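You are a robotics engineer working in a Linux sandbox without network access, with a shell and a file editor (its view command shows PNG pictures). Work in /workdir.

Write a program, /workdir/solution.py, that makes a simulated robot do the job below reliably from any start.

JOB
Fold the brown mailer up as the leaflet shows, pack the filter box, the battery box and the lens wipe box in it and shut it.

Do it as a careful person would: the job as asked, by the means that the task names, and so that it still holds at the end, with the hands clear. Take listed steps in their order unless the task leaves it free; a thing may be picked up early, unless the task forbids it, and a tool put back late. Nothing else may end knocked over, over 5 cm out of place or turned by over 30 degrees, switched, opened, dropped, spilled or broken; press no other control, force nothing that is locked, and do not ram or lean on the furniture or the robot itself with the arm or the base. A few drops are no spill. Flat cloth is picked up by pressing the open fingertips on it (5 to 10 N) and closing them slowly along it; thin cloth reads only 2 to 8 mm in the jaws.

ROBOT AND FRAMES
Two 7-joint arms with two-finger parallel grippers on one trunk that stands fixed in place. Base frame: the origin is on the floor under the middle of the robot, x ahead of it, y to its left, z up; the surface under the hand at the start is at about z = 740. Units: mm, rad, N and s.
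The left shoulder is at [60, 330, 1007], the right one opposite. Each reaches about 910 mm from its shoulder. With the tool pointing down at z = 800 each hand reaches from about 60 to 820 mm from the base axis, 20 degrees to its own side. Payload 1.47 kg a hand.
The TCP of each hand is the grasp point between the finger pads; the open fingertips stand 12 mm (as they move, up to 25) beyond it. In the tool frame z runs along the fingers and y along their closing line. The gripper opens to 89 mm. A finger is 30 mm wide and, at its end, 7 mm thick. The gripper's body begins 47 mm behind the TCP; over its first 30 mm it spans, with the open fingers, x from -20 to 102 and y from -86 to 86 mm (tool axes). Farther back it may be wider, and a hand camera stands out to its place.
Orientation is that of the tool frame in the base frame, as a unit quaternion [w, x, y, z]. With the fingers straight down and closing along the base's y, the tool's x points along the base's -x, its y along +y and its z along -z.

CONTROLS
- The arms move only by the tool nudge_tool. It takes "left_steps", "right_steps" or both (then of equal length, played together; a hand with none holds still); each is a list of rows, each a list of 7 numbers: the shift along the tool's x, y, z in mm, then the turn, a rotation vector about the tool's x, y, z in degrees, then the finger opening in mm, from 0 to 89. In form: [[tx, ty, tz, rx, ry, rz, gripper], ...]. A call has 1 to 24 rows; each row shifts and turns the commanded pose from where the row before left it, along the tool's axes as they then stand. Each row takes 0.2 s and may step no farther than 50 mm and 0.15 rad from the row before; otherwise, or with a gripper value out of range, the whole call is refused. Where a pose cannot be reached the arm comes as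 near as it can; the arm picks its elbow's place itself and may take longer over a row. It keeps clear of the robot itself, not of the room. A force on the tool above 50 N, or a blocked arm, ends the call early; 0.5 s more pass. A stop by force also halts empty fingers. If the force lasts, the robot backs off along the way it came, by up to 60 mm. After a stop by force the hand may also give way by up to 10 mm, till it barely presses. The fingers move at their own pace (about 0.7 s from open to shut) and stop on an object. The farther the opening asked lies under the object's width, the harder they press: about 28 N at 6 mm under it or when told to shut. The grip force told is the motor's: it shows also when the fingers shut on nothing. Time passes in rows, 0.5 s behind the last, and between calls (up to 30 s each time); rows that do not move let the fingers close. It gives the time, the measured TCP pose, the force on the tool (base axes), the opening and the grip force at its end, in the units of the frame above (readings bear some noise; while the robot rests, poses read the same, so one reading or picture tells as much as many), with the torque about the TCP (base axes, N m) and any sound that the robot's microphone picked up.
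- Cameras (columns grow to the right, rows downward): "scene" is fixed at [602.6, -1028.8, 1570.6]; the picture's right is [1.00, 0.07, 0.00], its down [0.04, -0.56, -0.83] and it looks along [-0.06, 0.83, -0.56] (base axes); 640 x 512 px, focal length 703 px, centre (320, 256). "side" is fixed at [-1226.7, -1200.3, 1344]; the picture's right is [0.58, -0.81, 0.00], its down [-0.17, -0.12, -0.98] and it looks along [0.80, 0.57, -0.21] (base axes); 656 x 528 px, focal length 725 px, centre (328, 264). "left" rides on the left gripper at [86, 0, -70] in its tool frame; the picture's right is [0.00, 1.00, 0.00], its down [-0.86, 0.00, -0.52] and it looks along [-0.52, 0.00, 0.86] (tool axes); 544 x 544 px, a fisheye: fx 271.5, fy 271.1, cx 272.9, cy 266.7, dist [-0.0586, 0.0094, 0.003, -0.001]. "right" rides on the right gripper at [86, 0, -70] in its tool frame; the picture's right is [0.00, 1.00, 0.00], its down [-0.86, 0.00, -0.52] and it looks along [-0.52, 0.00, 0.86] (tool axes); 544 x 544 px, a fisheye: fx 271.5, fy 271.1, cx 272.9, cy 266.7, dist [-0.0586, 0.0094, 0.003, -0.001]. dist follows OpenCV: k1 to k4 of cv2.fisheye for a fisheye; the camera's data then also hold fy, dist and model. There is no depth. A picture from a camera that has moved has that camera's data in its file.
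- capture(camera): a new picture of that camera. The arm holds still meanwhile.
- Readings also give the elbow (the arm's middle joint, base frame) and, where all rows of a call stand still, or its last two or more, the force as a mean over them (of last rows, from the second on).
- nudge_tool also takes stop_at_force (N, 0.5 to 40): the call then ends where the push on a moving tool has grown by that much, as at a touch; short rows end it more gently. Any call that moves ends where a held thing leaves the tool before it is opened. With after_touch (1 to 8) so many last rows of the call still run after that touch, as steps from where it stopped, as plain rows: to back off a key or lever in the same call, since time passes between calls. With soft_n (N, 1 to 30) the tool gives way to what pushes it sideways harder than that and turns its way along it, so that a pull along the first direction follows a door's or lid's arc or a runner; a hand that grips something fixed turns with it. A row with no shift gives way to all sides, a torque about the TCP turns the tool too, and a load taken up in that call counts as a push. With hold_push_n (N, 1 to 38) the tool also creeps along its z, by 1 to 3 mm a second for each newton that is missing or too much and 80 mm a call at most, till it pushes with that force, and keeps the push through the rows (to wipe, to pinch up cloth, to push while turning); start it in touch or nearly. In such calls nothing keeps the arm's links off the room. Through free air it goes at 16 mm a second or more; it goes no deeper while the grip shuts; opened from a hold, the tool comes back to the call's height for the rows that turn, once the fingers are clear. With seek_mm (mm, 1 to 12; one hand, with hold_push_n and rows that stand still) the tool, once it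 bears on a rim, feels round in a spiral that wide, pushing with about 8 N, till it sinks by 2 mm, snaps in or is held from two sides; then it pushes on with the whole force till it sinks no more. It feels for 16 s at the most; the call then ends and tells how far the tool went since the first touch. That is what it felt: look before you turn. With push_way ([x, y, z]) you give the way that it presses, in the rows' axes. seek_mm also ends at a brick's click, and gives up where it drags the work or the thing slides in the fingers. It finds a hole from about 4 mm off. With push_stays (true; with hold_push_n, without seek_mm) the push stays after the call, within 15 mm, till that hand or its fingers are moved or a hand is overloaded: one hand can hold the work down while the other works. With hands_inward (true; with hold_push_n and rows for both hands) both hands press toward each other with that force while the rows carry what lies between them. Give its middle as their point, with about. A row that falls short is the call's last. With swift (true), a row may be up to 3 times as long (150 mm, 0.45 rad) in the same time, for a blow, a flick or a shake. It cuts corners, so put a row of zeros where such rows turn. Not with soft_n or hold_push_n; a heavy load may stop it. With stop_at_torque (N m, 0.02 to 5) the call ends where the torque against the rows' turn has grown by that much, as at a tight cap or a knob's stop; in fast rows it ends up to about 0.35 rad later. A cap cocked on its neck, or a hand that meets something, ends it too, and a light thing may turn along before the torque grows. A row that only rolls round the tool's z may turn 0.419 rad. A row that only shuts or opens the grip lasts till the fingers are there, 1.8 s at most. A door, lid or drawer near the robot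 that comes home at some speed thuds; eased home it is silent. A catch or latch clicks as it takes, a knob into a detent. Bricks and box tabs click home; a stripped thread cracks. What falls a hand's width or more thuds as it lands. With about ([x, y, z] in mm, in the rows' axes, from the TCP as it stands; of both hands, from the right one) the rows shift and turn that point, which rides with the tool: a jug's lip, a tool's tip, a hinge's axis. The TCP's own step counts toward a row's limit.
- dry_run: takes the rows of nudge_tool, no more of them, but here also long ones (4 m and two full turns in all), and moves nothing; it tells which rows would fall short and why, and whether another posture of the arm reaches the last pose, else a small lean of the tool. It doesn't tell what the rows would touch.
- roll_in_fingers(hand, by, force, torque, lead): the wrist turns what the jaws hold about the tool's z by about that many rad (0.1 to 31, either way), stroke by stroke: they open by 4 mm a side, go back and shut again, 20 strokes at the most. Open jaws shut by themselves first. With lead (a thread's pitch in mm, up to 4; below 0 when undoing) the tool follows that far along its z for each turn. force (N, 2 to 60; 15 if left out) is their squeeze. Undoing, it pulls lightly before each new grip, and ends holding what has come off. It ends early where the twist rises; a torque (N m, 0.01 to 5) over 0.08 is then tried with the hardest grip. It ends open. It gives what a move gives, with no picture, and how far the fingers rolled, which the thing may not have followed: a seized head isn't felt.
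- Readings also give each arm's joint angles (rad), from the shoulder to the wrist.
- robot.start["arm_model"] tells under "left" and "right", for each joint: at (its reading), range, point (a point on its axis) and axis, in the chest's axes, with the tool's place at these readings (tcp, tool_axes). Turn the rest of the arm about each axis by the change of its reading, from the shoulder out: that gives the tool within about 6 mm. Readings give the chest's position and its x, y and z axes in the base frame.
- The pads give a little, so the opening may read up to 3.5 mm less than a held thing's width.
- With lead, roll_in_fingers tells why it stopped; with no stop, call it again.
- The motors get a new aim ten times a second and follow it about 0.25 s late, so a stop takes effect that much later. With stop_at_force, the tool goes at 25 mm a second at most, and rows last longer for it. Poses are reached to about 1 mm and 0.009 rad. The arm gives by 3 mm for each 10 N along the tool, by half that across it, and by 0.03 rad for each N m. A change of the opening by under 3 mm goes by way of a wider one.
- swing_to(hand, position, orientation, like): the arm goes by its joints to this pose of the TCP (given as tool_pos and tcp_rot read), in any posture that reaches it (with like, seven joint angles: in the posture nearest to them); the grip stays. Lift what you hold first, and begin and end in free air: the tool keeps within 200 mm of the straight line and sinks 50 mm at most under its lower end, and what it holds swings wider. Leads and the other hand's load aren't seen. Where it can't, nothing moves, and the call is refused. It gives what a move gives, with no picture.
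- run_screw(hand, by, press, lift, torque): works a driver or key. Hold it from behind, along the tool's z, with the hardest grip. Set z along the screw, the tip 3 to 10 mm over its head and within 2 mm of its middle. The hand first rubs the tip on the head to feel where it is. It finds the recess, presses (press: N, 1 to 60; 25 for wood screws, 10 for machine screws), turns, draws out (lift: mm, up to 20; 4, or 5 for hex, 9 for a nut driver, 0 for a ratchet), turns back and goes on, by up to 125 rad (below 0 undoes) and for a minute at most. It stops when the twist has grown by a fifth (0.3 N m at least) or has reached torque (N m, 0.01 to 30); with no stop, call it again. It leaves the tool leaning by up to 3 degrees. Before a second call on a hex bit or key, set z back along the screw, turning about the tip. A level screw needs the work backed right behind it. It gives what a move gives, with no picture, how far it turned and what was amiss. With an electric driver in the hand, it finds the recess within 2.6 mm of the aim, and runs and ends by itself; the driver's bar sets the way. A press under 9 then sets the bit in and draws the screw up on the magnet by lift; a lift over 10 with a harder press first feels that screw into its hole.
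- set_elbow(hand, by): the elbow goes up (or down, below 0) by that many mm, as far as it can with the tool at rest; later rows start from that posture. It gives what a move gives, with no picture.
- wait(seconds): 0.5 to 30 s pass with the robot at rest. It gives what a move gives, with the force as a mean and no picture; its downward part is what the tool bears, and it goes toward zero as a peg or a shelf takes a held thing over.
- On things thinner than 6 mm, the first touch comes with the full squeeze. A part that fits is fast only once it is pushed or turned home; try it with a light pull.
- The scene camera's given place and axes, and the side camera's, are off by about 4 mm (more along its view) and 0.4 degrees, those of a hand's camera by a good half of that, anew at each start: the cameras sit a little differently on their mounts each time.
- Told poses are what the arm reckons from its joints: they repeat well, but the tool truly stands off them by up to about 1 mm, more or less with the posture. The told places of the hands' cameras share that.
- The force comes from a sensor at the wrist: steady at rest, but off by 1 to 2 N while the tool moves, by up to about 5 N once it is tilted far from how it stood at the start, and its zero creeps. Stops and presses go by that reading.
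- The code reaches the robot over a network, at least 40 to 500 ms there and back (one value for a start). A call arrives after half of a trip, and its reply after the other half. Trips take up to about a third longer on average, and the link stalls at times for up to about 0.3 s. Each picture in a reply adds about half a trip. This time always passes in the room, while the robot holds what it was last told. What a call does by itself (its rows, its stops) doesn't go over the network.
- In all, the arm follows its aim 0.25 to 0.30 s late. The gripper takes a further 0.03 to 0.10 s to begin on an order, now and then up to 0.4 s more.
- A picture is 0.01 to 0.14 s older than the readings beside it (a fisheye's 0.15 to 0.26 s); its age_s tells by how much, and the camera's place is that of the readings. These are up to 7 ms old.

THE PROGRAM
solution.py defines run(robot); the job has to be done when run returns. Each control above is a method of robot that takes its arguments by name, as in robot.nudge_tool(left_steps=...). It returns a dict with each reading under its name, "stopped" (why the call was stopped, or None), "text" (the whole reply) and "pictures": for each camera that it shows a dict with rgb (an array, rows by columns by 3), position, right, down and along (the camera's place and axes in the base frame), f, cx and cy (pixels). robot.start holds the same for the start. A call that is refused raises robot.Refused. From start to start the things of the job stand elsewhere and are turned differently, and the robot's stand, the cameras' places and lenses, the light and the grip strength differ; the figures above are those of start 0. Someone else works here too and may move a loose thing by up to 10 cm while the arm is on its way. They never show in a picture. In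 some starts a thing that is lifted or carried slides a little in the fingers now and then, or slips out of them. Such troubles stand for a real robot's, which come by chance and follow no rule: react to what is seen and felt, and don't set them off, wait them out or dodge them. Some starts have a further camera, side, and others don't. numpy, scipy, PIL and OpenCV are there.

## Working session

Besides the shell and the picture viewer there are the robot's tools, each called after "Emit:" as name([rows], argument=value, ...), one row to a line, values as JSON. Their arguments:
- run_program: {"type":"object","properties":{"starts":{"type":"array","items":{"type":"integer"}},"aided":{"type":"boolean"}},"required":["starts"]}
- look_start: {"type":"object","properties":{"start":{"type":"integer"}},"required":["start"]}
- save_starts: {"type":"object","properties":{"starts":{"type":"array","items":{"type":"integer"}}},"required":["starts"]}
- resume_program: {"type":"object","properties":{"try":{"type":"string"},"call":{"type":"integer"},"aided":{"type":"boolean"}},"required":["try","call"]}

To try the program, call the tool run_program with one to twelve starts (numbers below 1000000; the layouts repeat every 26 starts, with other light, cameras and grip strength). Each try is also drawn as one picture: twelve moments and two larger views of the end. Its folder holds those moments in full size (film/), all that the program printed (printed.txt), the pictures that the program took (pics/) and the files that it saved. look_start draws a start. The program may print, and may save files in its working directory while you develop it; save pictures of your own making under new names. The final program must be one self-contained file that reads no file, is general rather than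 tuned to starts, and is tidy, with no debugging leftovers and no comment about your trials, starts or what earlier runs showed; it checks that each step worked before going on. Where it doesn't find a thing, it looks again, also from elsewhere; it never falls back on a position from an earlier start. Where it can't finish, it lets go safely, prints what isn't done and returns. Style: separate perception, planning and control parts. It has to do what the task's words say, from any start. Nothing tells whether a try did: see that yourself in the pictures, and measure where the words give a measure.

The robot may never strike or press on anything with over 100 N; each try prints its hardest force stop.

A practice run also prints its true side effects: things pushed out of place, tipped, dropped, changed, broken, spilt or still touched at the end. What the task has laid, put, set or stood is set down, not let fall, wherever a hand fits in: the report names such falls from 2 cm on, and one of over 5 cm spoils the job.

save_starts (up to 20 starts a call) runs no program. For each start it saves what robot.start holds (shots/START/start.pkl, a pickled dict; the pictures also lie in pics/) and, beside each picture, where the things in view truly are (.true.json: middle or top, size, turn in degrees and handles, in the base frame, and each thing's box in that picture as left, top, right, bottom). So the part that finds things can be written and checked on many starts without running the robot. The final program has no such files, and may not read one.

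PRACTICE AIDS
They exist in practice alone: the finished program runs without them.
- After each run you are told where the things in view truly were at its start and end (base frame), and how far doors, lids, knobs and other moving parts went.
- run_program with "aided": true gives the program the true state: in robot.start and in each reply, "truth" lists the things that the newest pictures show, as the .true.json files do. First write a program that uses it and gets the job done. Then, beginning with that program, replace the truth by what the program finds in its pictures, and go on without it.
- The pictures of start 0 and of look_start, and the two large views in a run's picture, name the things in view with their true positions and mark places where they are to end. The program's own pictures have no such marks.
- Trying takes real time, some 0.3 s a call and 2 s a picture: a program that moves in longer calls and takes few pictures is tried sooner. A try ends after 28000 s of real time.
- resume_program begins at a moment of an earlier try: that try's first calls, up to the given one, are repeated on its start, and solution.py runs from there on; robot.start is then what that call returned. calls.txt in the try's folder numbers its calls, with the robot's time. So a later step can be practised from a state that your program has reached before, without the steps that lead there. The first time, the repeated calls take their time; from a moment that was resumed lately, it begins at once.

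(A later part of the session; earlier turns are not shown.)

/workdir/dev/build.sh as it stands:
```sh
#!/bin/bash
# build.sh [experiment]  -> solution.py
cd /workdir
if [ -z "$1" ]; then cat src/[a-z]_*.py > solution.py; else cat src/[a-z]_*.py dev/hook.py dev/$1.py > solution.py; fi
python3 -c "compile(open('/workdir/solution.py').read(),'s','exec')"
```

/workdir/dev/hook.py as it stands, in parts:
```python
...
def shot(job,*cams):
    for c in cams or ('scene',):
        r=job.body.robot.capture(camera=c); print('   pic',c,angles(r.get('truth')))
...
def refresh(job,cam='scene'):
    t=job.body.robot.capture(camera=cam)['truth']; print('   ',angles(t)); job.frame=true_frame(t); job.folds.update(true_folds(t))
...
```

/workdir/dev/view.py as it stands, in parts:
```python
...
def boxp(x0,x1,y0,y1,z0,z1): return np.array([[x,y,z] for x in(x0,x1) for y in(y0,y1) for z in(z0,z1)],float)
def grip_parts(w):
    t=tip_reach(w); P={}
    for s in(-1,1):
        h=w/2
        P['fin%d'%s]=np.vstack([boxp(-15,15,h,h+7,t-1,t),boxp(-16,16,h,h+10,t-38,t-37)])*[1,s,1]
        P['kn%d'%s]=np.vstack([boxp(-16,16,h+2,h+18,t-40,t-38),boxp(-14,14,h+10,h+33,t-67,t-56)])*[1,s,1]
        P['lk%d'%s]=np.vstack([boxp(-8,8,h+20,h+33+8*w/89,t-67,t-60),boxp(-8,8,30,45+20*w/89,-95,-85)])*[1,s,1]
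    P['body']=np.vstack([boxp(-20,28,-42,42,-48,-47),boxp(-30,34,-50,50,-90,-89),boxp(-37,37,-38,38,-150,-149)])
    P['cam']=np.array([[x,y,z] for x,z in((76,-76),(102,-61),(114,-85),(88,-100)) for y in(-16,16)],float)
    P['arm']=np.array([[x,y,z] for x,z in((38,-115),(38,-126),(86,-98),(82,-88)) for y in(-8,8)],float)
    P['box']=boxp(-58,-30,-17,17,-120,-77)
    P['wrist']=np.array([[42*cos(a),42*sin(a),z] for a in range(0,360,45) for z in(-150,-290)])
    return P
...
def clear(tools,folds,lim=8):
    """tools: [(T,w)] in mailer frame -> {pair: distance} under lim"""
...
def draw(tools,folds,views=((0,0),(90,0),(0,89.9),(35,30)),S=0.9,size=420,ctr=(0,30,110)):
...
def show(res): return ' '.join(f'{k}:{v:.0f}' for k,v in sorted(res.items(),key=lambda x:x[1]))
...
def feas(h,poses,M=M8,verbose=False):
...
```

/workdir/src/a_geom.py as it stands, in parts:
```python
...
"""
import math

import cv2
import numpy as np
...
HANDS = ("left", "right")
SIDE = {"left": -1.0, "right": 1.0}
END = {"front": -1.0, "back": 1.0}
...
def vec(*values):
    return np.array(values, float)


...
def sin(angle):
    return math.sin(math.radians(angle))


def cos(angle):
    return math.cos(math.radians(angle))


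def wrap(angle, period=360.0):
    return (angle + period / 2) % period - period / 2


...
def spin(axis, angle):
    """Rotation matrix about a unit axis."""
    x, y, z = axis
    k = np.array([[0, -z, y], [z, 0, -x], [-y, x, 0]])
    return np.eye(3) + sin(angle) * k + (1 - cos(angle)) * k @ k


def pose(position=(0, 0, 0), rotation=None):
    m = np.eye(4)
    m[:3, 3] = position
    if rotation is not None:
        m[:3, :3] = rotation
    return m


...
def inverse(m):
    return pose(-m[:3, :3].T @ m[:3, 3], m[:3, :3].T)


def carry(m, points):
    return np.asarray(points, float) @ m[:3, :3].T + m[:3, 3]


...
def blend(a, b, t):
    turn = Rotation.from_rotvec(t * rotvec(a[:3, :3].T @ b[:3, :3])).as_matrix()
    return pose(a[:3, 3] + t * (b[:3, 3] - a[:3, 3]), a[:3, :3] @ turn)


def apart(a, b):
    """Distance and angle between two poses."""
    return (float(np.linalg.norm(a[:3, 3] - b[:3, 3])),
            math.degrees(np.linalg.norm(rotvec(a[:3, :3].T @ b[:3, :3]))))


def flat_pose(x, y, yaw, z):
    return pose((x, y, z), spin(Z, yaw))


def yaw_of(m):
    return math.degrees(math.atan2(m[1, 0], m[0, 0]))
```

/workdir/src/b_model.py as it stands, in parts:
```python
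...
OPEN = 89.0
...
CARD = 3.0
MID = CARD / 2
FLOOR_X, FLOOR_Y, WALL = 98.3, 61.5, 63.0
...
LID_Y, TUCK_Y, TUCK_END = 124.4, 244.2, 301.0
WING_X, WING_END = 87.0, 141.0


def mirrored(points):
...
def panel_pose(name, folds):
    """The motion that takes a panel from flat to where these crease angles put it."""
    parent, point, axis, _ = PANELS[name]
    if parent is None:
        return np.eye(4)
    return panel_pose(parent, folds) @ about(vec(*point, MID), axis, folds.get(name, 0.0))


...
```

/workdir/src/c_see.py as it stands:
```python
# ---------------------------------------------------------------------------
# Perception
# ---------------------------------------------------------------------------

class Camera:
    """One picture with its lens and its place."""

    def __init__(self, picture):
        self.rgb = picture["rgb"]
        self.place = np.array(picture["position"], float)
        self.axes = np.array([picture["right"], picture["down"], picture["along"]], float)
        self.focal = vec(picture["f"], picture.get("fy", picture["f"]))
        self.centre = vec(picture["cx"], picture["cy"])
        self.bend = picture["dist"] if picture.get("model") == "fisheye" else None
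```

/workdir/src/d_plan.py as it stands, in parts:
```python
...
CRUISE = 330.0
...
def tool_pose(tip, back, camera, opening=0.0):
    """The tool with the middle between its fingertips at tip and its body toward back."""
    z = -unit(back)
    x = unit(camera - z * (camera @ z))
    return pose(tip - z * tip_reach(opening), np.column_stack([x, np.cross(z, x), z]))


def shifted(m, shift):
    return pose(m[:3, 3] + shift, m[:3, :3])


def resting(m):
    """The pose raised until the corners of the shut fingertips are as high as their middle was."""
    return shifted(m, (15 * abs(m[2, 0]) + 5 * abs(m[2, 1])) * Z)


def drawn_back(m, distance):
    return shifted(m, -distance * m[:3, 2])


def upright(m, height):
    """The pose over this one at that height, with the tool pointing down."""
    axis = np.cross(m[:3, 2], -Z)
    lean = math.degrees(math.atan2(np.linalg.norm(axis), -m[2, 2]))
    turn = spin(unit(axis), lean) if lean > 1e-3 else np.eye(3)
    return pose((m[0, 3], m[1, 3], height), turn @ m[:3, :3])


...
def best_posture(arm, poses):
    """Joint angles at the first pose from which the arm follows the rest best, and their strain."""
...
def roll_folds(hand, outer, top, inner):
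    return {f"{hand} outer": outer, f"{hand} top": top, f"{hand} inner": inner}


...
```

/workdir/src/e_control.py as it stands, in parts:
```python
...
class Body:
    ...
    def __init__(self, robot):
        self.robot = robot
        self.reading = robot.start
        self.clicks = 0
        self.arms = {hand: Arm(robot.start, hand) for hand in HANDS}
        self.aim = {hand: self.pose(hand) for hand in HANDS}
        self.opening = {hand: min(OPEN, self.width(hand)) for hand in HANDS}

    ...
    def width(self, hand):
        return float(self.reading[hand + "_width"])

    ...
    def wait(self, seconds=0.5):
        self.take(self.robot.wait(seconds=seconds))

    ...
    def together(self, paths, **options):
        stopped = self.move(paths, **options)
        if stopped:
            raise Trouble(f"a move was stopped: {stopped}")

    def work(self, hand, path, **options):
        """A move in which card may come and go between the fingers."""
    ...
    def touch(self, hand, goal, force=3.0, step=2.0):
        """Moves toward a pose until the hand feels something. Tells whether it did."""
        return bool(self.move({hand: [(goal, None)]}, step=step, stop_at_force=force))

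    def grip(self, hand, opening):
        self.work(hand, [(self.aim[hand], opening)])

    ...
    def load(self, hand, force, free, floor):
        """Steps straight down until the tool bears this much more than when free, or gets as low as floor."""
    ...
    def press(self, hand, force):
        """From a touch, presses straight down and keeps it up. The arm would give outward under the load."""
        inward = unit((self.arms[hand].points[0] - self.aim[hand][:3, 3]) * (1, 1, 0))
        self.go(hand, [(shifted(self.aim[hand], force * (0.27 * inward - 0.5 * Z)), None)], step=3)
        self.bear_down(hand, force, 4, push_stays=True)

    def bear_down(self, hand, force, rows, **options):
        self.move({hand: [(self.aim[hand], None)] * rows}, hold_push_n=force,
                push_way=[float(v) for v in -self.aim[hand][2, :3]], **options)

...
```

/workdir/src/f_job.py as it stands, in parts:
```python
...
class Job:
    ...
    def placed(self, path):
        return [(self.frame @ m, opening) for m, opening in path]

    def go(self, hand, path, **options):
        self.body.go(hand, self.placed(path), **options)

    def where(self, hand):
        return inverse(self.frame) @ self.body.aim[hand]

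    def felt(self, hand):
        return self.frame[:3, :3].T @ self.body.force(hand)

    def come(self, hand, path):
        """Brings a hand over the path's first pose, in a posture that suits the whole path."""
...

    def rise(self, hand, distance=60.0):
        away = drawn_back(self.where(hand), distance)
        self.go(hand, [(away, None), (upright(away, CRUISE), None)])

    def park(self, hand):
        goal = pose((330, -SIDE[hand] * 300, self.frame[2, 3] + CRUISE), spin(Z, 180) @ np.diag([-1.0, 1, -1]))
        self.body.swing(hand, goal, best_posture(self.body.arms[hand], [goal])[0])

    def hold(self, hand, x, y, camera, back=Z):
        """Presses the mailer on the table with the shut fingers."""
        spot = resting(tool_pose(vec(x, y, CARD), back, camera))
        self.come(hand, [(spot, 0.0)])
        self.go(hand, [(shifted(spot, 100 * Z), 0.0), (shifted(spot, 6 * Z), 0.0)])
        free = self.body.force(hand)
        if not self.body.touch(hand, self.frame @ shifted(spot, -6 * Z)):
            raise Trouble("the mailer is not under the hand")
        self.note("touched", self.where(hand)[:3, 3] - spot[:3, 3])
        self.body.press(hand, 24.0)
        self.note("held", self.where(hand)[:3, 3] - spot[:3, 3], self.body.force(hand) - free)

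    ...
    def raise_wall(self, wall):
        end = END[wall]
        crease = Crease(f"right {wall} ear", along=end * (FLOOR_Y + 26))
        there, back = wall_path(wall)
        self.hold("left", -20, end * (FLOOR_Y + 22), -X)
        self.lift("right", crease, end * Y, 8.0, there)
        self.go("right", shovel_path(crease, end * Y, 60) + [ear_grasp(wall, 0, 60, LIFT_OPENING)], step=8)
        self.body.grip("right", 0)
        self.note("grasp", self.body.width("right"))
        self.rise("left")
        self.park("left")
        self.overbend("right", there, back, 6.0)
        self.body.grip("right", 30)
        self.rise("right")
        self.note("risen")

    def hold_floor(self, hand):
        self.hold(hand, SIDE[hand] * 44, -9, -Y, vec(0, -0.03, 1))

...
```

```bash
cd /workdir && python3 - <<'E'
s=open('src/f_job.py').read()
s=s.replace("""    def hold(self, hand, x, y, camera, back=Z):
        \"\"\"Presses the mailer on the table with the shut fingers.\"\"\"
        spot = resting(tool_pose(vec(x, y, CARD), back, camera))
        self.come""","""    def hold(self, hand, spot, force=24.0):
        \"\"\"Presses the mailer on the table with the shut fingers.\"\"\"
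        self.come""")
s=s.replace("self.body.press(hand, 24.0)","self.body.press(hand, force)")
s=s.replace("""self.hold("left", -20, end * (FLOOR_Y + 22), -X)""","""self.hold("left", wall_hold(wall))""")
s=s.replace("""self.hold(hand, SIDE[hand] * 44, -9, -Y, vec(0, -0.03, 1))""","""self.hold(hand, floor_hold(hand))""")
s=s.replace("""    def rise(self, hand, distance=60.0):
""","""    def rise(self, hand, distance=60.0):
        self.body.unpress(hand)
""")
s+='''
    def pack(self, hand, item, place):
        body = self.body
        grasp = item_grasp(item, place)
        body.go(hand, [])
'''*0
s+='''
    def fold_wings(self):
        body = self.body
        paths = {hand: wing_path(hand) for hand in HANDS}
        for hand in HANDS:
            self.come(hand, paths[hand][0] + paths[hand][1])
        body.together({hand: self.placed(paths[hand][0]) for hand in HANDS}, step=25)
        body.together({hand: [(body.aim[hand], 0.0)] for hand in HANDS})
        self.note("wings held", [body.width(hand) for hand in HANDS], *[self.felt(hand) for hand in HANDS])
        for k in range(len(paths["left"][1])):
            body.together({hand: self.placed(paths[hand][1][k:k + 1]) for hand in HANDS}, step=6, turn=4)
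            self.note("wings", *[self.felt(hand) for hand in HANDS])
        body.wait(5)
        for hand in HANDS:
            body.grip(hand, 24)
        self.note("wings let go")
        for hand in HANDS:
            self.rise(hand, 70)
            self.park(hand)
        self.note("wings done")

    def fold_tuck(self, hand):
        reach, bend = tuck_path(hand)
        self.come(hand, reach + bend)
        self.go(hand, reach, step=25)
        self.body.grip(hand, 0)
        self.note("tuck held", self.body.width(hand), self.felt(hand))
        for stop in bend[:-1]:
            self.go(hand, [stop], step=6, turn=4)
            self.note("tuck", self.felt(hand))
        self.body.wait(5)
        self.go(hand, bend[-1:], step=6, turn=4)
        self.body.grip(hand, 24)
        self.rise(hand, 70)
        self.note("tuck done")

    def shut_lid(self, hand):
        path = closing_path(hand)
        self.come(hand, path)
        self.go(hand, path[:1])
        for stop in path[1:]:
            self.body.work(hand, self.placed([stop]), step=4, turn=3)
            self.note("shut", self.body.width(hand), self.felt(hand))
'''
open('src/f_job.py','w').write(s)

s=open('src/e_control.py').read()
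s=s.replace("""        self.go(hand, [(shifted(self.aim[hand], force * (0.27 * inward - 0.5 * Z)), None)], step=3)
        self.bear_down(hand, force, 4, push_stays=True)
""","""        self.pressed[hand] = force * (0.27 * inward - 0.5 * Z)
        self.go(hand, [(shifted(self.aim[hand], self.pressed[hand]), None)], step=3)
        self.bear_down(hand, force, 4, push_stays=True)

    def unpress(self, hand):
        if hand in self.pressed:
            self.work(hand, [(shifted(self.aim[hand], -self.pressed.pop(hand)), None)], step=3)
""")
s=s.replace("        self.clicks = 0\n","        self.clicks = 0\n        self.pressed = {}\n")
open('src/e_control.py','w').write(s)

s=open('src/d_plan.py').read()
s+='''

def wall_hold(wall):
    return resting(tool_pose(vec(-20, END[wall] * (FLOOR_Y + 22), CARD), Z, -X))


def floor_hold(hand):
    side = SIDE[hand]
    return resting(tool_pose(vec(side * 34, -9, CARD), vec(side * sin(5), -0.03, 1), -Y))


def rim_hold(hand):
    """The shut fingers on the back part of a side wall, leaning away from the lid."""
    side = SIDE[hand]
    return tool_pose(vec(side * 108.5, 25, RIM - 2.3), vec(side * sin(15), 0, cos(15)), side * X)


def lid_folds(lid, **more):
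    return {"front": 90, "back": 90, "lid": lid, **more}


def wing_grasp(hand, lid, wing, opening=0.0):
    side, name = SIDE[hand], f"{hand} wing"
    flat = tool_pose(vec(side * (WING_X + 33), LID_Y + 82, MID), vec(side * sin(12), cos(12), 0), side * X, opening)
    return panel_pose(name, {**lid_folds(lid), name: wing}) @ flat, opening


def wing_path(hand):
    """Turns a wing in, and lowers the lid by it until the side wall keeps it in."""
    grasp, opening = wing_grasp(hand, 0, 0, 44)
    stops = [(0, 15), (0, 30), (0, 45), (0, 60), (0, 75), (0, 88), (0, 98), (10, 98), (20, 97), (30, 95), (42, 90)]
    return ([(drawn_back(grasp, 50), opening), (grasp, opening)], [wing_grasp(hand, *stop) for stop in stops])


def tuck_grasp(hand, lid, tuck, opening=0.0):
    side = SIDE[hand]
    flat = tool_pose(vec(side * 65, TUCK_Y + 38, MID), side * X, -Y, opening)
    return panel_pose("tuck", lid_folds(lid, tuck=tuck)) @ flat, opening


def tuck_path(hand):
    """Takes the tuck flap from the side and bends it down."""
    grasp, opening = tuck_grasp(hand, 36, 0, 70)
    stops = [(36, 15), (37, 30), (39, 45), (42, 60), (45, 72), (48, 82), (50, 92), (45, 58)]
    return ([(drawn_back(grasp, 90), opening), (grasp, opening)], [tuck_grasp(hand, *stop) for stop in stops])


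def corner_grasp(hand, lid, tuck, on_lid, on_tuck, off=0.0):
    """One fingertip on the lid and one on the tuck flap, this far from the crease between them."""
    folds = lid_folds(lid, tuck=tuck)
    rear = carry(panel_pose("lid", folds), vec(0, TUCK_Y - on_lid, -off))
    front = carry(panel_pose("tuck", folds), vec(0, TUCK_Y + on_tuck, -off))
    opening = float(np.linalg.norm(front - rear))
    return tool_pose((rear + front) / 2, np.cross(front - rear, X), SIDE[hand] * X, opening), opening


def closing_path(hand):
    """Lowers the lid while the tuck flap is bent in far enough to pass behind the front wall."""
    stops = [(30, 50, 50, 40, 6), (48, 52, 50, 40), (52, 68, 50, 40), (54, 84, 52, 40), (55, 100, 55, 37),
             (56, 114, 55, 33), (64, 114, 55, 33), (72, 113, 55, 27), (78, 90, 52, 16), (84, 50, 48, 8), (89, 0, 45, -8)]
    return [corner_grasp(hand, *stop) for stop in stops]

'''
open('src/d_plan.py','w').write(s)
s=open('src/b_model.py').read()
s=s.replace("WING_X, WING_END = 87.0, 141.0\n","WING_X, WING_END = 87.0, 141.0\nRIM = 66.2\n")
open('src/b_model.py','w').write(s)
s=open('dev/view.py').read()
s=s.replace("boxp(-8,8,h+20,h+33+8*w/89,t-67,t-60)","boxp(-8,8,h+20,h+46-4*w/89,t-67,t-60)")
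open('dev/view.py','w').write(s)
E
cat > /tmp/t5.py <<'E'
exec(open('/workdir/dev/view.py').read())
B={'front':90,'back':90,**{f'{h} {w} ear':90 for h in HANDS for w in END},**roll_folds('right',90,90,90),**roll_folds('left',90,90,90)}
def worst(paths,skip=()):
    W={}
    for tools,F in paths:
        for k,v in clear(tools,F,lim=12).items(): W[k]=min(W.get(k,99),v)
    return show({k:v for k,v in W.items() if not any(w in k for w in skip)})
W=lambda w:{'left wing':w,'right wing':w}
st=[(0,0),(0, 15), (0, 30), (0, 45), (0, 60), (0, 75), (0, 88), (0, 98), (10, 98), (20, 97), (30, 95), (42, 90)]
print('wings',worst([([wing_grasp(h,l,w) for h in HANDS],{**B,'lid':l,**W(w)}) for l,w in st],('fin-1-left wing','fin1-left wing','fin1-right wing','fin-1-right wing')))
print('wings open',worst([([wing_grasp(h,l,w,o) for h in HANDS],{**B,'lid':l,**W(w)}) for l,w,o in [(0,0,44),(42,90,24)]],('fin-1-left wing','fin1-left wing','fin1-right wing','fin-1-right wing')))
H=(rim_hold('left'),0)
for l,t,o in [(36,0,70),(36, 15,0), (39, 45,0), (45, 72,0), (50, 92,0), (45, 58,24)]: print('tuck',l,t,worst([([H,tuck_grasp('right',l,t,o)],{**B,'lid':l,'tuck':t,**W(90)})],('0fin','0kn','1-tuck')))
print(worst([([H],{**B,'lid':l,**W(90)}) for l in(20,36,60,90)]))
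stops = [(30, 50, 50, 40, 6), (48, 52, 50, 40), (52, 68, 50, 40), (54, 84, 52, 40), (55, 100, 55, 37),
             (56, 114, 55, 33), (64, 114, 55, 33), (72, 113, 55, 27), (78, 90, 52, 16), (84, 50, 48, 8), (89, 0, 45, -8)]
ims=[]
for s in stops:
    g=corner_grasp('right',*s); F={**B,'lid':s[0],'tuck':max(s[1],95 if s[0]>75 else 0),**W(90)}
    print(s,'open %.0f tilt %.0f'%(g[1],math.degrees(math.atan2(g[0][1,2],-g[0][2,2]))),worst([([H,g],F)],('0fin','0kn')))
    ims.append(draw([g],F,views=((90,0),),size=300,S=0.9,ctr=(0,-10,130)))
ims.append(ims[0]*0)
cv2.imwrite('/workdir/pics/close.png',np.vstack([np.hstack(ims[i:i+4]) for i in(0,4,8)]))
for x,y in((510,-13),(545,-70)):
  M=flat_pose(x,y,-88,740)
  for h in HANDS:
    a,b=wing_path(h); feas(h,[m for m,_ in a+b],M)
  feas('left',[H[0]],M)
  a,b=tuck_path('right'); feas('right',[m for m,_ in a+b],M)
  feas('right',[m for m,_ in closing_path('right')],M)
E
python3 /tmp/t5.py
```

```text
wings 
wings open 
tuck 36 0 
tuck 36 15 
tuck 39 45 
tuck 45 72 
tuck 50 92 1fin1-right wing:5
tuck 45 58 1fin1-right wing:10
0box-lid:-1 0box-tuck:-0 0fin1-left top:0 0fin-1-left outer:0 0fin-1-left top:0 0fin1-left outer:0 0fin1-left inner:2 0fin-1-left inner:2 0box-left wing:4 0fin1-left wing:6 0fin-1-left wing:6 0fin1-left back ear:6 0fin1-lid:6 0fin-1-lid:6 0fin-1-left back ear:11
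(30, 50, 50, 40, 6) open 88 tilt -38 1fin1-tuck:6 1fin-1-lid:6 0box-lid:8 0box-tuck:8 0box-left wing:11 HH box-box:34
(48, 52, 50, 40) open 82 tilt -19 1fin-1-lid:0 1fin1-tuck:0 HH box-box:28
(52, 68, 50, 40) open 76 tilt -8 1fin1-tuck:0 1fin-1-lid:0 HH box-box:28
(54, 84, 52, 40) open 71 tilt -1 1fin1-tuck:-0 1fin-1-lid:0 HH box-box:32
(55, 100, 55, 37) open 63 tilt 2 1fin1-tuck:-0 1fin-1-lid:0 HH box-box:31
(56, 114, 55, 33) open 54 tilt 3 1fin1-tuck:0 1fin-1-lid:1 1fin1-lid:7 HH box-box:30
(64, 114, 55, 33) open 54 tilt 11 1fin1-tuck:0 1fin-1-lid:1 1fin1-lid:7 HH box-box:40
(72, 113, 55, 27) open 53 tilt 12 1fin1-tuck:0 1fin-1-lid:1 1fin1-lid:4 1fin1-front:7
(78, 90, 52, 16) open 56 tilt 6 1fin-1-lid:0 1fin1-tuck:1 1fin1-lid:5 1fin1-front:8 HH box-box:40
(84, 50, 48, 8) open 55 tilt 1 1fin-1-lid:-0 1fin1-tuck:5 1fin1-lid:5 1fin1-front:7 HH box-box:36
(89, 0, 45, -8) open 37 tilt -1 1fin-1-lid:-0 1fin1-lid:-0 1fin1-tuck:1 1fin1-front:4 HH box-box:29
left cost 17.28 min [-1.79 -1.75  1.34  1.39  0.73  0.67  1.34 59.98 62.57] max [ -0.72  -0.71   1.77   2.5    1.88   1.67   3.05 105.1  158.65]
right cost 5.31 min [   1.28    0.57   -1.64    1.4     0.59    0.36    1.3    52.2  -176.63] max [  2.3    1.33  -1.22   2.51   2.13   1.6    3.05  92.84 -65.19]
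left cost 0.18 min [ -0.05   0.14   0.44   1.56  -0.07   0.61   1.84  71.83 327.66] max [  0.05   0.34   0.45   2.12   0.17   1.43   2.11  82.29 334.85]
right cost 0.35 min [   0.12   -0.15   -0.45    1.86   -0.      1.19   -2.16   92.06 -317.12] max [   0.37    0.6    -0.04    2.3     1.57    1.87    1.24  105.38 -187.5 ]
right cost 2.41 min [  0.46   0.25  -0.12   0.76  -0.15   0.61   2.03  30.27 -15.03] max [ 0.78  0.98  0.03  2.13  0.27  1.99  2.32 91.42 -9.62]
left cost 38.76 min [ 1.12  0.89 -1.87  1.03  0.93  0.43  1.42 46.87 37.58] max [  2.22   1.7   -1.36   2.27   1.68   1.82   3.05 101.92 144.59]
right cost 2.26 min [   1.06    0.62   -1.6     1.3     0.62    0.41    1.2    48.85 -179.34] max [  2.11   1.22  -1.16   2.51   2.37   1.63   2.95  90.4  -64.5 ]
left cost 0.25 min [  0.47   0.33  -0.11   1.25   0.04   0.71   1.78  59.7  268.59] max [  0.6    0.46  -0.03   1.88   0.38   1.51   2.09  84.25 279.26]
right cost 0.34 min [  -0.21   -0.06   -0.21    1.79    0.      1.29   -2.1    88.53 -361.8 ] max [   0.14    0.65    0.04    2.15    1.42    1.87    1.09  109.4  -244.47]
right cost 4.24 min [  0.37   0.24  -0.09   0.57  -0.13   0.59   1.94  14.5  -72.  ] max [  0.63   1.09   0.04   2.15   0.21   2.1    2.18  91.82 -66.76]
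```

View /workdir/pics/close.png

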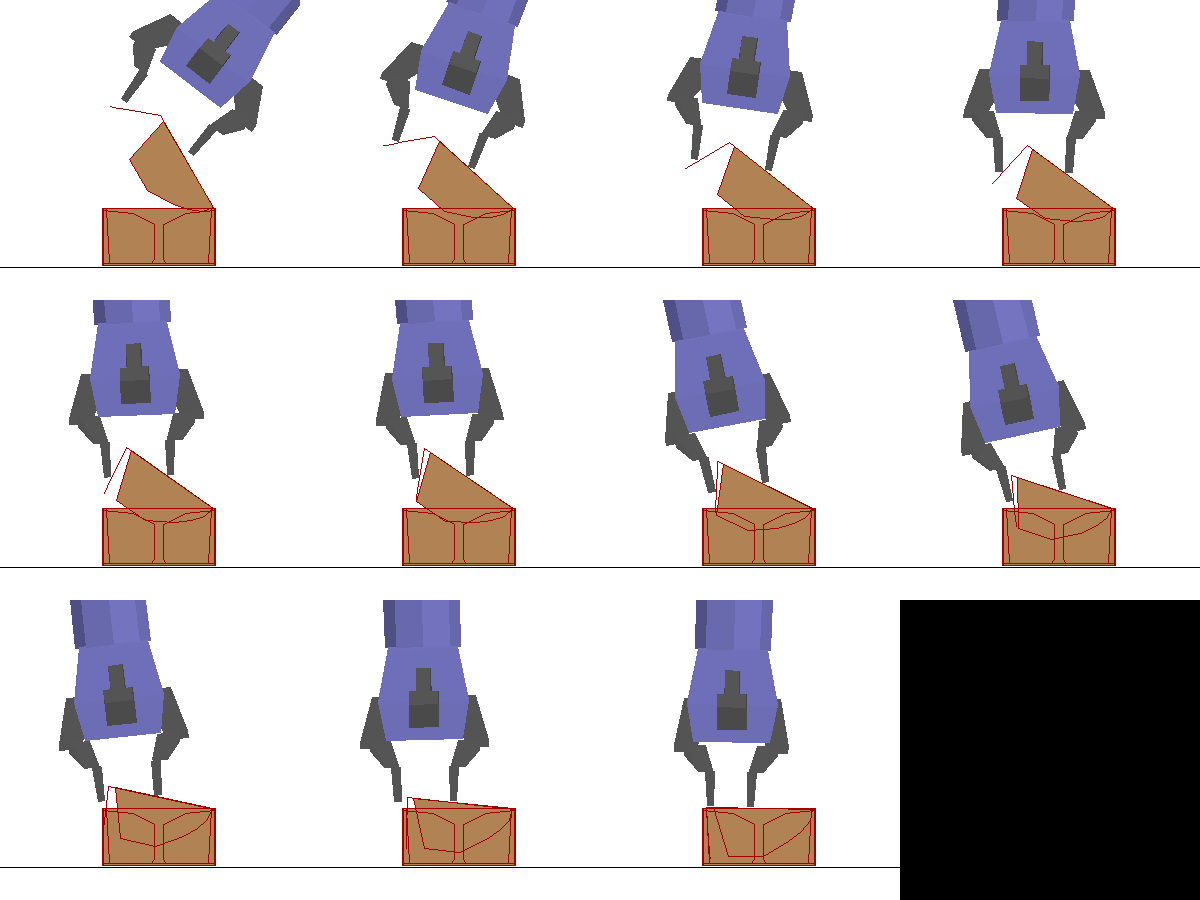

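```bash
cd /workdir && cat > /tmp/t6.py <<'E'
exec(open('/workdir/dev/view.py').read())
np.set_printoptions(precision=2)
M=flat_pose(515,-40,-90,740)
for h in HANDS:
    print(h,ARM[h].low,ARM[h].high,ARM[h].points[0],ARM[h].axes[0])
    for a in range(0,360,45):
        g=M@tool_pose(vec(SIDE[h]*100,40,140),Z,vec(cos(a),sin(a),0))
        j,c=best_posture(ARM[h],[g]); print('  cam',a,j,'%.2f'%c)
E
python3 /tmp/t6.py
```

```text
left [-3.05 -2.02 -3.05 -0.05 -3.05 -1.66 -3.05] [3.05 2.06 3.05 3.16 3.05 3.11 3.05] [  59.87  330.02 1007.  ] [ 0.  0. -1.]
  cam 0 [ 0.63  0.37 -0.15  1.74  0.06  1.03 -1.11] 0.03
  cam 45 [ 0.56  0.37 -0.06  1.74  0.03  1.03 -0.3 ] 0.01
  cam 90 [ 0.6   0.37 -0.12  1.74  0.05  1.03  0.47] 0.02
  cam 135 [ 0.52  0.37 -0.02  1.74  0.01  1.03  1.28] 0.01
  cam 180 [ 0.58  0.37 -0.09  1.74  0.04  1.03  2.05] 0.02
  cam 225 [ 1.17  0.49 -0.8   1.73  0.39  1.08  2.6 ] 0.16
  cam 270 [ 0.54  0.37 -0.04  1.74  0.02  1.03 -2.65] 0.01
  cam 315 [ 0.58  0.37 -0.09  1.74  0.04  1.03 -1.88] 0.02
right [-3.05 -2.02 -3.05 -0.05 -3.05 -1.66 -3.05] [3.05 2.06 3.05 3.16 3.05 3.11 3.05] [  60.13 -329.98 1007.  ] [0. 0. 1.]
  cam 0 [ 0.36  0.26  0.01  1.9  -0.    0.98  1.94] 0.01
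  cam 45 [ 0.26  0.26  0.12  1.9  -0.04  0.98  1.18] 0.02
  cam 90 [ 0.41  0.26 -0.04  1.9   0.01  0.98  0.36] 0.02
  cam 135 [ 0.32  0.26  0.05  1.9  -0.02  0.98 -0.41] 0.03
  cam 180 [ 0.46  0.26 -0.11  1.9   0.03  0.98 -1.23] 0.02
  cam 225 [ 0.37  0.26 -0.    1.9   0.    0.98 -1.99] 0.01
  cam 270 [ 0.27  0.26  0.1   1.9  -0.03  0.98 -2.75] 0.02
  cam 315 [ 0.72  0.28 -0.38  1.9   0.12  0.99  2.64] 0.11
```

```bash
cd /workdir && python3 - <<'E'
s=open('src/d_plan.py').read()
s=s.replace("vec(side * sin(12), cos(12), 0), side * X, opening)","vec(side * sin(17), cos(17), 0), -side * X, opening)")
s=s.replace("tool_pose(vec(side * 108.5, 25, RIM - 2.3), vec(side * sin(15), 0, cos(15)), side * X)","tool_pose(vec(side * 108.2, 36, RIM - 2.7), vec(side * sin(18), 0, cos(18)), side * X)")
s=s.replace("stops = [(30, 50, 50, 40, 6), (48, 52, 50, 40), (52, 68, 50, 40),","stops = [(32, 50, 15, 48, 8), (48, 52, 26, 45), (52, 68, 40, 42),")
open('src/d_plan.py','w').write(s)
s=open('/tmp/t5.py').read()
s=s.replace("stops = [(30, 50, 50, 40, 6), (48, 52, 50, 40), (52, 68, 50, 40),","stops = [(32, 50, 15, 48, 8), (48, 52, 26, 45), (52, 68, 40, 42),").replace("in(20,36,60,90)","in(28,36,60,90)")
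open('/tmp/t5.py','w').write(s)
E
python3 /tmp/t5.py | cut -c1-200
```

```text
wings 
wings open 
tuck 36 0 
tuck 36 15 
tuck 39 45 
tuck 45 72 
tuck 50 92 1fin1-right wing:5
tuck 45 58 1fin1-right wing:10
0fin1-left outer:1 0fin-1-left top:1 0fin-1-left outer:1 0fin1-left top:1 0fin-1-left inner:3 0fin1-left inner:3 0fin1-left wing:5 0fin-1-left wing:5 0fin-1-left back ear:6 0fin1-left back ear:6 0fin-
(32, 50, 15, 48, 8) open 67 tilt -21 1fin-1-lid:8 1fin1-tuck:8
(48, 52, 26, 45) open 66 tilt -9 1fin1-tuck:0 1fin-1-lid:1
(52, 68, 40, 42) open 70 tilt -3 1fin1-tuck:0 1fin-1-lid:1
(54, 84, 52, 40) open 71 tilt -1 1fin1-tuck:-0 1fin-1-lid:0
(55, 100, 55, 37) open 63 tilt 2 1fin1-tuck:-0 1fin-1-lid:0
(56, 114, 55, 33) open 54 tilt 3 1fin1-tuck:0 1fin-1-lid:1 1fin1-lid:7
(64, 114, 55, 33) open 54 tilt 11 1fin1-tuck:0 1fin-1-lid:1 1fin1-lid:7
(72, 113, 55, 27) open 53 tilt 12 1fin1-tuck:0 1fin-1-lid:1 1fin1-lid:4 1fin1-front:7
(78, 90, 52, 16) open 56 tilt 6 1fin-1-lid:0 1fin1-tuck:1 1fin1-lid:5 1fin1-front:8
(84, 50, 48, 8) open 55 tilt 1 1fin-1-lid:-0 1fin1-tuck:5 1fin1-lid:5 1fin1-front:7
(89, 0, 45, -8) open 37 tilt -1 1fin-1-lid:-0 1fin1-lid:-0 1fin1-tuck:1 1fin1-front:4
left cost 0.93 min [ -0.08   0.04   0.19   1.45  -1.96   0.45  -1.37  52.06 315.83] max [  0.53   0.28   0.39   2.52   0.25   1.46   2.56  82.21 334.7 ]
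right cost 1.35 min [   0.93    0.15   -1.55    1.44   -0.     -0.53   -1.74   46.91 -195.98] max [  2.14   0.9   -0.77   2.77   0.65   1.48   1.04  77.63 -89.05]
left cost 0.19 min [ -0.06   0.17   0.41   1.51  -0.08   0.61   1.75  70.56 325.46] max [  0.08   0.36   0.43   2.1    0.25   1.44   2.1   82.34 336.12]
right cost 0.35 min [   0.12   -0.15   -0.45    1.86   -0.      1.19   -2.16   92.06 -317.12] max [   0.37    0.6    -0.04    2.3     1.57    1.87    1.24  105.38 -187.5 ]
right cost 0.25 min [  0.55   0.22  -0.09   1.38  -0.16   0.61   2.04  68.62 -15.03] max [  0.76   0.55  -0.01   2.13   0.18   1.54   2.33  91.61 -11.54]
left cost 0.89 min [ -0.07   0.22  -0.18   1.11  -1.85   0.49  -1.2   49.98 267.36] max [  0.98   0.5    0.5    2.3    0.1    1.57   2.49  84.32 337.5 ]
right cost 0.98 min [   0.71    0.21   -1.47    1.34    0.12   -0.75   -1.84   51.28 -253.02] max [   1.92    0.71   -0.69    2.77    0.65    1.52    0.72   78.6  -117.2 ]
left cost 0.50 min [  0.51   0.36  -0.22   1.19   0.09   0.72   1.67  55.65 255.88] max [  0.65   0.49  -0.09   1.86   0.5    1.53   2.06  83.44 269.94]
right cost 0.34 min [  -0.21   -0.06   -0.21    1.79    0.      1.29   -2.1    88.53 -361.8 ] max [   0.14    0.65    0.04    2.15    1.42    1.87    1.09  109.4  -244.47]
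right cost 0.22 min [  0.44   0.22  -0.07   1.35  -0.14   0.59   1.95  67.13 -72.  ] max [  0.6    0.56  -0.     2.15   0.14   1.56   2.18  92.02 -68.53]
```

```bash
cd /workdir && python3 - <<'E'
s=open('src/d_plan.py').read()
s=s.replace("LID_Y + 82, MID), vec(side * sin(17), cos(17), 0)","LID_Y + 84, MID), vec(side * sin(13), cos(13), 0)")
s=s.replace("(20, 97), (30, 95), (42, 90)]","(20, 97), (29, 95), (39, 90)]")
s+='''
# Where each item is set down in the mailer, where it is then pushed to, and how it is gripped.
# The square one goes in last, between the others and in front of them, where the fingers have room.
Slot = namedtuple("Slot", "x y pushed_to grip_at tilt")
SLOTS = {"battery box": Slot(-12, 21, -56.5, 0, 13), "lens wipe box": Slot(14, 19, 54.5, 0, 13),
         "filter box": Slot(-2, -19, None, -17, 0)}
CARRY = 90.0


def item_grasp(name):
    """The tool in the item's frame."""
    slot = SLOTS[name]
    tip = vec(0, slot.grip_at, 4 + 15 * sin(slot.tilt))
    return tool_pose(tip, vec(0, -sin(slot.tilt), cos(slot.tilt)), -Y, ITEMS[name].width)


def carrying_path(name, item):
    """The item's poses from where it lies to its slot, round the upright lid."""
    slot = SLOTS[name]
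    over = pose((slot.x, slot.y, CARRY))
    lifted = shifted(item, CARRY * Z)
    before = pose((slot.x, -25, CARRY))
    if item[1, 3] < -25:
        return [item, lifted, before, over]
    beside = pose((math.copysign(max(260.0, abs(item[0, 3])), item[0, 3]), -25, CARRY), blend(lifted, over, 0.5)[:3, :3])
    return [item, lifted, beside, before, over]


def pushing_path(name):
    """The shut fingers slide an item from the middle of the mailer to its side."""
    slot = SLOTS[name]
    side = math.copysign(1.0, slot.pushed_to)
    behind = side * (ITEMS[name].width / 2 + FINGER)

    def at(x, z):
        return resting(tool_pose(vec(x - behind, slot.y, z), vec(0, -sin(slot.tilt), cos(slot.tilt)), -Y)), 0.0
    low, high = CARD + 4, CARD + 40
    return ([at(slot.x - 9 * side, high), at(slot.x - 9 * side, low)], [at(slot.pushed_to, low)],
            [at(slot.pushed_to - 10 * side, low), at(slot.pushed_to - 10 * side, CARRY)])

'''
open('src/d_plan.py','w').write(s)
s=open('src/b_model.py').read()
s=s.replace("RIM = 66.2\n",'''RIM = 66.2
FINGER = 7.0

Item = namedtuple("Item", "width length height")
ITEMS = {"battery box": Item(44.0, 64.0, 22.0), "lens wipe box": Item(48.0, 68.0, 18.0),
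         "filter box": Item(54.0, 54.0, 17.0)}
''')
open('src/b_model.py','w').write(s)
s=open('src/a_geom.py').read()
s=s.replace("import math\n","import math\nfrom collections import namedtuple\n")
open('src/a_geom.py','w').write(s)
s=open('src/f_job.py').read()
s+='''
    def pack(self, name, item):
        body, size, slot, grasp = self.body, ITEMS[name], SLOTS[name], item_grasp(name)
        item = inverse(self.frame) @ item
        hand = "right" if item[0, 3] > 0 else "left"
        options = []
        for turn in range(0, 360, 90 if size.width == size.length else 180):
            path = [m @ grasp for m in carrying_path(name, item @ pose(rotation=spin(Z, turn)))]
            cost = best_posture(body.arms[hand], [self.frame @ m for m in [upright(path[0], CRUISE)] + path])[1]
            options.append((cost + 0.002 * apart(path[0], path[-1])[1], turn, path))
        self.note("options", [o[0] for o in options])
        path = min(options)[2]
        self.come(hand, [(m, OPEN) for m in path])
        self.go(hand, [(path[1], OPEN)])
        self.go(hand, [(path[0], OPEN)], step=20)
        free = self.felt(hand)
        body.grip(hand, size.width - 6)
        self.note("gripped", body.width(hand), self.felt(hand) - free)
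        self.go(hand, [(path[1], None)], step=20)
        body.wait()
        self.note("lifted", body.width(hand), self.felt(hand) - free)
        self.go(hand, [(m, None) for m in path[2:]], step=30, turn=8)
        down = pose((slot.x, slot.y, CARD)) @ grasp
        self.go(hand, [(shifted(down, 8 * Z), None)], step=15)
        body.touch(hand, self.frame @ shifted(down, -2 * Z))
        self.note("set down", self.where(hand)[:3, 3] - down[:3, 3])
        body.grip(hand, size.width + 9)
        self.go(hand, [(shifted(down, 45 * Z), None)], step=15)
        if slot.pushed_to is not None:
            behind, push, away = pushing_path(name)
            body.grip(hand, 0)
            self.go(hand, behind, step=15)
            self.go(hand, push, step=4)
            self.note("pushed", self.felt(hand))
            self.go(hand, away, step=15)
        self.rise(hand, 90)
        self.park(hand)
'''
open('src/f_job.py','w').write(s)
s=open('dev/hook.py').read()
s+='''
def true_items(job):
    t=job.body.robot.capture(camera='scene')['truth']; o={}
    for x in t:
        if x['name'] in ITEMS:
            o[x['name']]=flat_pose(*x['centre'][:2],x['yaw'],740); m=inverse(job.frame)@o[x['name']]
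            print('    ',x['name'],m[:2,3],'z',x['centre'][2],'yaw %.0f'%wrap(yaw_of(m),180),'tilt',x['tilt'])
    return o
'''
open('dev/hook.py','w').write(s)
E
cat > dev/x2.py <<'E'
def run(robot):
    job=Job(robot); job.frame=flat_pose(516,-10,-85.3,740); b=job.body; job.ease=0
    try:
        for name in SLOTS:
            refresh(job)
            job.pack(name,true_items(job)[name])
        refresh(job); true_items(job)
        job.fold_wings()
        refresh(job)
        job.hold('left',rim_hold('left'),14)
        job.fold_tuck('right')
        job.shut_lid('right')
        shot(job,'scene')
    except Trouble as e: print('TROUBLE',e); shot(job,'scene','right','left')
E
dev/build.sh x2; python3 - <<'E'
import json
print([[x['foot_top_z'][0] for x in json.load(open(f'/workdir/shots/{s}/pics/000_scene.true.json'))['things'] if 'foot_top_z' in x][0] for s in range(26)])
E
```

```text
[740.0, 740.0, 740.0, 740.0, 740.0, 740.0, 740.0, 740.0, 740.0, 740.0, 740.0, 740.0, 740.0, 740.0, 740.0, 740.0, 740.0, 740.0, 740.0, 740.0, 740.0, 740.0, 740.0, 740.0, 740.0, 740.0]
```

Emit:
resume_program(try="048_start8", call=223, aided=true)

```text
start 8: the program ran to its end; ended at 624 s after 84 calls; force stops 0; side effects: none; picture: runs/049_start8/film.png
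truly, at the start (base frame, mm): brown mailer middle [519.0, -3.0, 741.0], turned -88.0 degrees; filter box middle [422.0, 283.0, 748.0], turned 164.0 degrees; brown mailer inside top [523.0, -2.0, 743.0], turned -88.0 degrees; battery box middle [412.0, -294.0, 751.0], turned -157.0 degrees; lens wipe box middle [686.0, -254.0, 749.0], turned 56.0 degrees; brown mailer right inner wall middle [526.0, -202.0, 741.0], turned to 0.0 degrees (shut 90.0, open 0.0); brown mailer right wall top middle [525.0, -167.0, 741.0], turned to 0.0 degrees (shut 90.0, open 0.0); brown mailer right front ear middle [432.0, -128.0, 741.0], turned to -0.0 degrees (shut 90.0, open 0.0); brown mailer right outer wall middle [524.0, -133.0, 741.0], turned to 0.0 degrees (shut 90.0, open 0.0); brown mailer right back ear middle [615.0, -122.0, 741.0], turned to 0.0 degrees (shut 90.0, open 0.0); brown mailer left front ear middle [423.0, 116.0, 741.0], turned to -0.0 degrees (shut 90.0, open 0.0); brown mailer front wall middle [426.0, -6.0, 741.0], turned to 0.0 degrees (shut 90.0, open 0.0); brown mailer left outer wall middle [515.0, 127.0, 741.0], turned to 0.0 degrees (shut 90.0, open 0.0); brown mailer left wall top middle [513.0, 162.0, 741.0], turned to 0.0 degrees (shut 90.0, open 0.0); brown mailer left inner wall middle [512.0, 196.0, 741.0], turned to 0.0 degrees (shut 90.0, open 0.0); brown mailer right lid wing middle [708.0, -106.0, 741.0], turned to 0.0 degrees (shut 90.0, open 0.0)
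truly, at the end (base frame, mm): brown mailer middle [497.0, -14.0, 741.0], turned -92.0 degrees; filter box middle [476.0, -9.0, 751.0], turned -2.0 degrees; brown mailer inside top [501.0, -14.0, 743.0], turned -92.0 degrees; battery box middle [521.0, 48.0, 754.0], turned -93.0 degrees; lens wipe box middle [515.0, -76.0, 752.0], turned 89.0 degrees; brown mailer left lid wing middle [522.0, 86.0, 855.0], turned to 53.7 degrees (shut 90.0, open 0.0); brown mailer left wall top middle [500.0, 81.0, 805.0], turned to 88.4 degrees (shut 90.0, open 0.0); brown mailer left back ear middle [533.0, 80.0, 771.0], turned to 89.6 degrees (shut 90.0, open 0.0); brown mailer left outer wall middle [500.0, 85.0, 773.0], turned to 89.6 degrees (shut 90.0, open 0.0); brown mailer left inner wall middle [500.0, 78.0, 774.0], turned to 91.0 degrees (shut 90.0, open 0.0); brown mailer left front ear middle [464.0, 82.0, 773.0], turned to 89.5 degrees (shut 90.0, open 0.0); brown mailer lid middle [537.0, -15.0, 861.0], turned to 18.8 degrees (shut 90.0, open 0.0); brown mailer back wall middle [558.0, -16.0, 773.0], turned to 91.2 degrees (shut 90.0, open 0.0); brown mailer front wall middle [434.0, -12.0, 773.0], turned to 87.0 degrees (shut 90.0, open 0.0); brown mailer tuck flap middle [507.0, -14.0, 943.0], turned to -0.0 degrees (shut 90.0, open 0.0); brown mailer right wall top middle [495.0, -109.0, 804.0], turned to 93.3 degrees (shut 90.0, open 0.0)
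truly, parts that move: brown mailer right inner wall turns from 90 (shut) to 0 (open) degrees: 0 at the start, 0 to 90.1 on the way, 86 at the end; brown mailer right wall top turns from 90 (shut) to 0 (open) degrees: 0 at the start, 0 to 95 on the way, 93.3 at the end; brown mailer right front ear turns from 90 (shut) to 0 (open) degrees: -0 at the start, -0 to 90 on the way, 89.5 at the end; brown mailer right outer wall turns from 90 (shut) to 0 (open) degrees: 0 at the start, 0 to 90.4 on the way, 89.6 at the end; brown mailer right back ear turns from 90 (shut) to 0 (open) degrees: 0 at the start, 0 to 90 on the way, 89.6 at the end; brown mailer left front ear turns from 90 (shut) to 0 (open) degrees: -0 at the start, -0 to 90.1 on the way, 89.5 at the end; brown mailer front wall turns from 90 (shut) to 0 (open) degrees: 0 at the start, 0 to 90.2 on the way, 87 at the end; brown mailer left outer wall turns from 90 (shut) to 0 (open) degrees: 0 at the start, 0 to 90.4 on the way, 89.6 at the end
0 tilt 0
     lens wipe box [253.9 156.9] z 749.0 yaw -38 tilt 0
510.5 options [3.4 2.2] |
520.2 gripped 47.2 [ 0.1 -0.5 -0.2] |
522.8 lifted 47.2 [-0.1  0.  -0.6] |
530.8 set down [-0.7  0.1  0.1] | ~510,-13,741_y-86
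539.1 pushed [-0.3  0.6 -0.4] |
    Lfe=90 Lin=90 Lout=90 Ltop=89 Rfe=90 Rin=85 Rlidw=-1 Rout=90 Rtop=95 ~510,-13,741 y-86
     filter box [-301.6  -65.6] z 748.0 yaw 70 tilt 0
     battery box [-62.2  22.5] z 754.0 yaw -0 tilt 0
     lens wipe box [62.  20.1] z 752.0 yaw 1 tilt 0
547.1 options [2.6 2.2 0.7 0.6] |
554.2 gripped 54.1 [-0.2  0.3  0.3] |
556.8 lifted 54.1 [-0.3  0.3  0. ] |
565.0 set down [-1.   0.5  0. ] | Rtop=94
    Lfe=90 Lin=90 Lout=90 Ltop=89 Rfe=90 Rin=85 Rlidw=-1 Rout=90 Rtop=94 ~510,-13,741 y-86
     filter box [ -3.2 -19.1] z 751.0 yaw 90 tilt 0
     battery box [-62.2  22.5] z 754.0 yaw -0 tilt 0
     lens wipe box [62.  20.1] z 752.0 yaw 1 tilt 0
581.4 wings held [2.6 2.6] [-0.8 -0.5  0.3] [-0.2  0.9 -0.4] | lid=4 ~506,-13,741_y-86
583.0 wings [ 0.2  0.2 -0.3] [-0.8  0.6 -0.6] | Llidw=15 Rlidw=15 lid=3 ~505,-13,742_y-86
584.4 wings [-0.5  0.7 -0.1] [-0.5  0.4 -0.5] | Llidw=29 Rlidw=30 ~506,-13,742_y-85
586.6 wings [0.8 0.7 0.2] [-1.5  0.2 -0.9] | Llidw=44 Rlidw=44 lid=4 ~506,-13,742_y-86
588.0 wings [2.2 1.  0.1] [-2.7  0.4 -1.1] | Llidw=60 Rlidw=59 lid=3
589.4 wings [ 3.6 -0.2  0.5] [-3.3  0.4 -0.7] | Llidw=74 Rlidw=74 lid=4 ~507,-13,742_y-86
590.8 wings [3.7 0.6 0.5] [-3.5  0.8 -1.2] | Llidw=87 Rlidw=87 lid=3 ~507,-14,742_y-86
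592.0 wings [3.5 0.4 0.1] [-3.6  0.3 -0.5] | Llidw=97 Rlidw=97
593.3 wings [3.5 0.7 1.1] [-2.3  1.5 -0.8] | Llidw=98 Rlidw=98 lid=12 ~508,-14,742_y-86 t1
594.7 wings [2.8 1.  1.9] [-2.3  1.5 -0.5] | Lin=91 Llidw=96 Rin=86 Rlidw=96 lid=20 ~510,-13,742_y-86
596.1 wings [3.6 2.2 1.1] [-2.5  1.1 -0.5] | Llidw=94 Ltop=88 Rlidw=94 Rtop=93 lid=27 ~512,-13,742_y-86 t1
597.6 wings [2.  2.4 1.4] [-2.3  1.6 -0.8] | Llidw=90 Rlidw=90 ~511,-13,742_y-86
605.1 wings let go | Llidw=78 Rlidw=78 lid=21 ~511,-13,741_y-87
616.3 wings done | Llidw=54 Rlidw=54 ~502,-6,741_y-92
    Lfe=90 Lin=91 Llidw=54 Lout=90 Ltop=88 Rfe=90 Rin=86 Rlidw=54 Rout=90 Rtop=93 ~502,-6,741 y-92
TROUBLE the mailer is not under the hand
   pic scene Lbe=90 Lfe=90 Lin=91 Llidw=54 Lout=90 Ltop=88 Rtop=93 b=91 f=87 lid=19 ~497,-14,741 y-92
   pic right Lbe=90 Lfe=90 Lin=91 Llidw=54 Lout=90 Ltop=88 Rtop=93 b=91 f=87 lid=19 ~497,-14,741 y-92
   pic left Lbe=90 Lfe=90 Lin=91 Llidw=54 Lout=90 Ltop=88 Rtop=93 b=91 f=87 lid=19 ~497,-14,741 y-92
```

```bash
cd /workdir && head -14 runs/049_start8/printed.txt; ls runs/049_start8/pics | grep png; grep -n -E "swing|capture" runs/049_start8/calls.txt | tail -22; python3 - <<'E'
import cv2,glob,numpy as np
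f=sorted(glob.glob('/workdir/runs/049_start8/pics/*.png'))
a=cv2.imread([x for x in f if 'scene' in x][-2]); b=cv2.imread([x for x in f if 'scene' in x][-1]); c=cv2.imread([x for x in f if 'left' in x][-1])
cr=lambda i:cv2.resize(i[130:380,170:420],(544,544),interpolation=cv2.INTER_CUBIC)
cv2.imwrite('/workdir/pics/a.png',np.hstack([cr(a),cr(b),c]))
E
```

```text
    Lfe=90 Lin=90 Lout=90 Ltop=89 Rfe=90 Rin=85 Rlidw=-1 Rout=90 Rtop=95 ~510,-13,742 y-86
     filter box [-301.7  -65.6] z 748.0 yaw 70 tilt 0
     battery box [ 272.9 -119.3] z 751.0 yaw -71 tilt 0
     lens wipe box [253.7 157. ] z 749.0 yaw -38 tilt 0
475.9 options [0.9 2.5] | Lfe=90 Lin=90 Lout=90 Ltop=89 Rfe=90 Rin=85 Rlidw=-1 Rout=90 Rtop=95 ~510,-13,742_y-86
484.6 gripped 43.9 [ 0.3 -0.4 -0.2] | Rbe=90 b=86 f=87
487.2 lifted 43.9 [ 0.5 -0.6 -0.8] |
493.9 set down [-0.4  0.1  0.1] | Lbe=90
502.6 pushed [ 0.   0.2 -0.3] |
    Lfe=90 Lin=90 Lout=90 Ltop=89 Rfe=90 Rin=85 Rlidw=-1 Rout=90 Rtop=95 ~510,-13,742 y-86
     filter box [-301.6  -65.6] z 748.0 yaw 70 tilt 0
     battery box [-62.2  22.5] z 754.0 yaw -0 tilt 0
     lens wipe box [253.9 156.9] z 749.0 yaw -38 tilt 0
510.5 options [3.4 2.2] |
268_scene.png
269_scene.png
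270_scene.png
289_scene.png
290_scene.png
309_scene.png
310_scene.png
324_scene.png
325_scene.png
349_scene.png
353_scene.png
354_right.png
355_left.png
225:225 476.0 s capture
226:226 479.9 s swing_to
242:242 510.5 s swing_to
243:243 510.6 s capture
244:244 510.6 s capture
245:245 515.0 s swing_to
261:261 547.1 s swing_to
262:262 547.1 s capture
263:263 547.2 s capture
264:264 549.6 s swing_to
276:276 572.8 s swing_to
277:277 572.9 s capture
278:278 573.0 s capture
279:279 575.3 s swing_to
280:280 578.2 s swing_to
298:298 609.8 s swing_to
300:300 616.3 s swing_to
301:301 616.4 s capture
302:302 619.6 s swing_to
305:305 623.4 s capture
306:306 623.5 s capture
307:307 623.5 s capture
```

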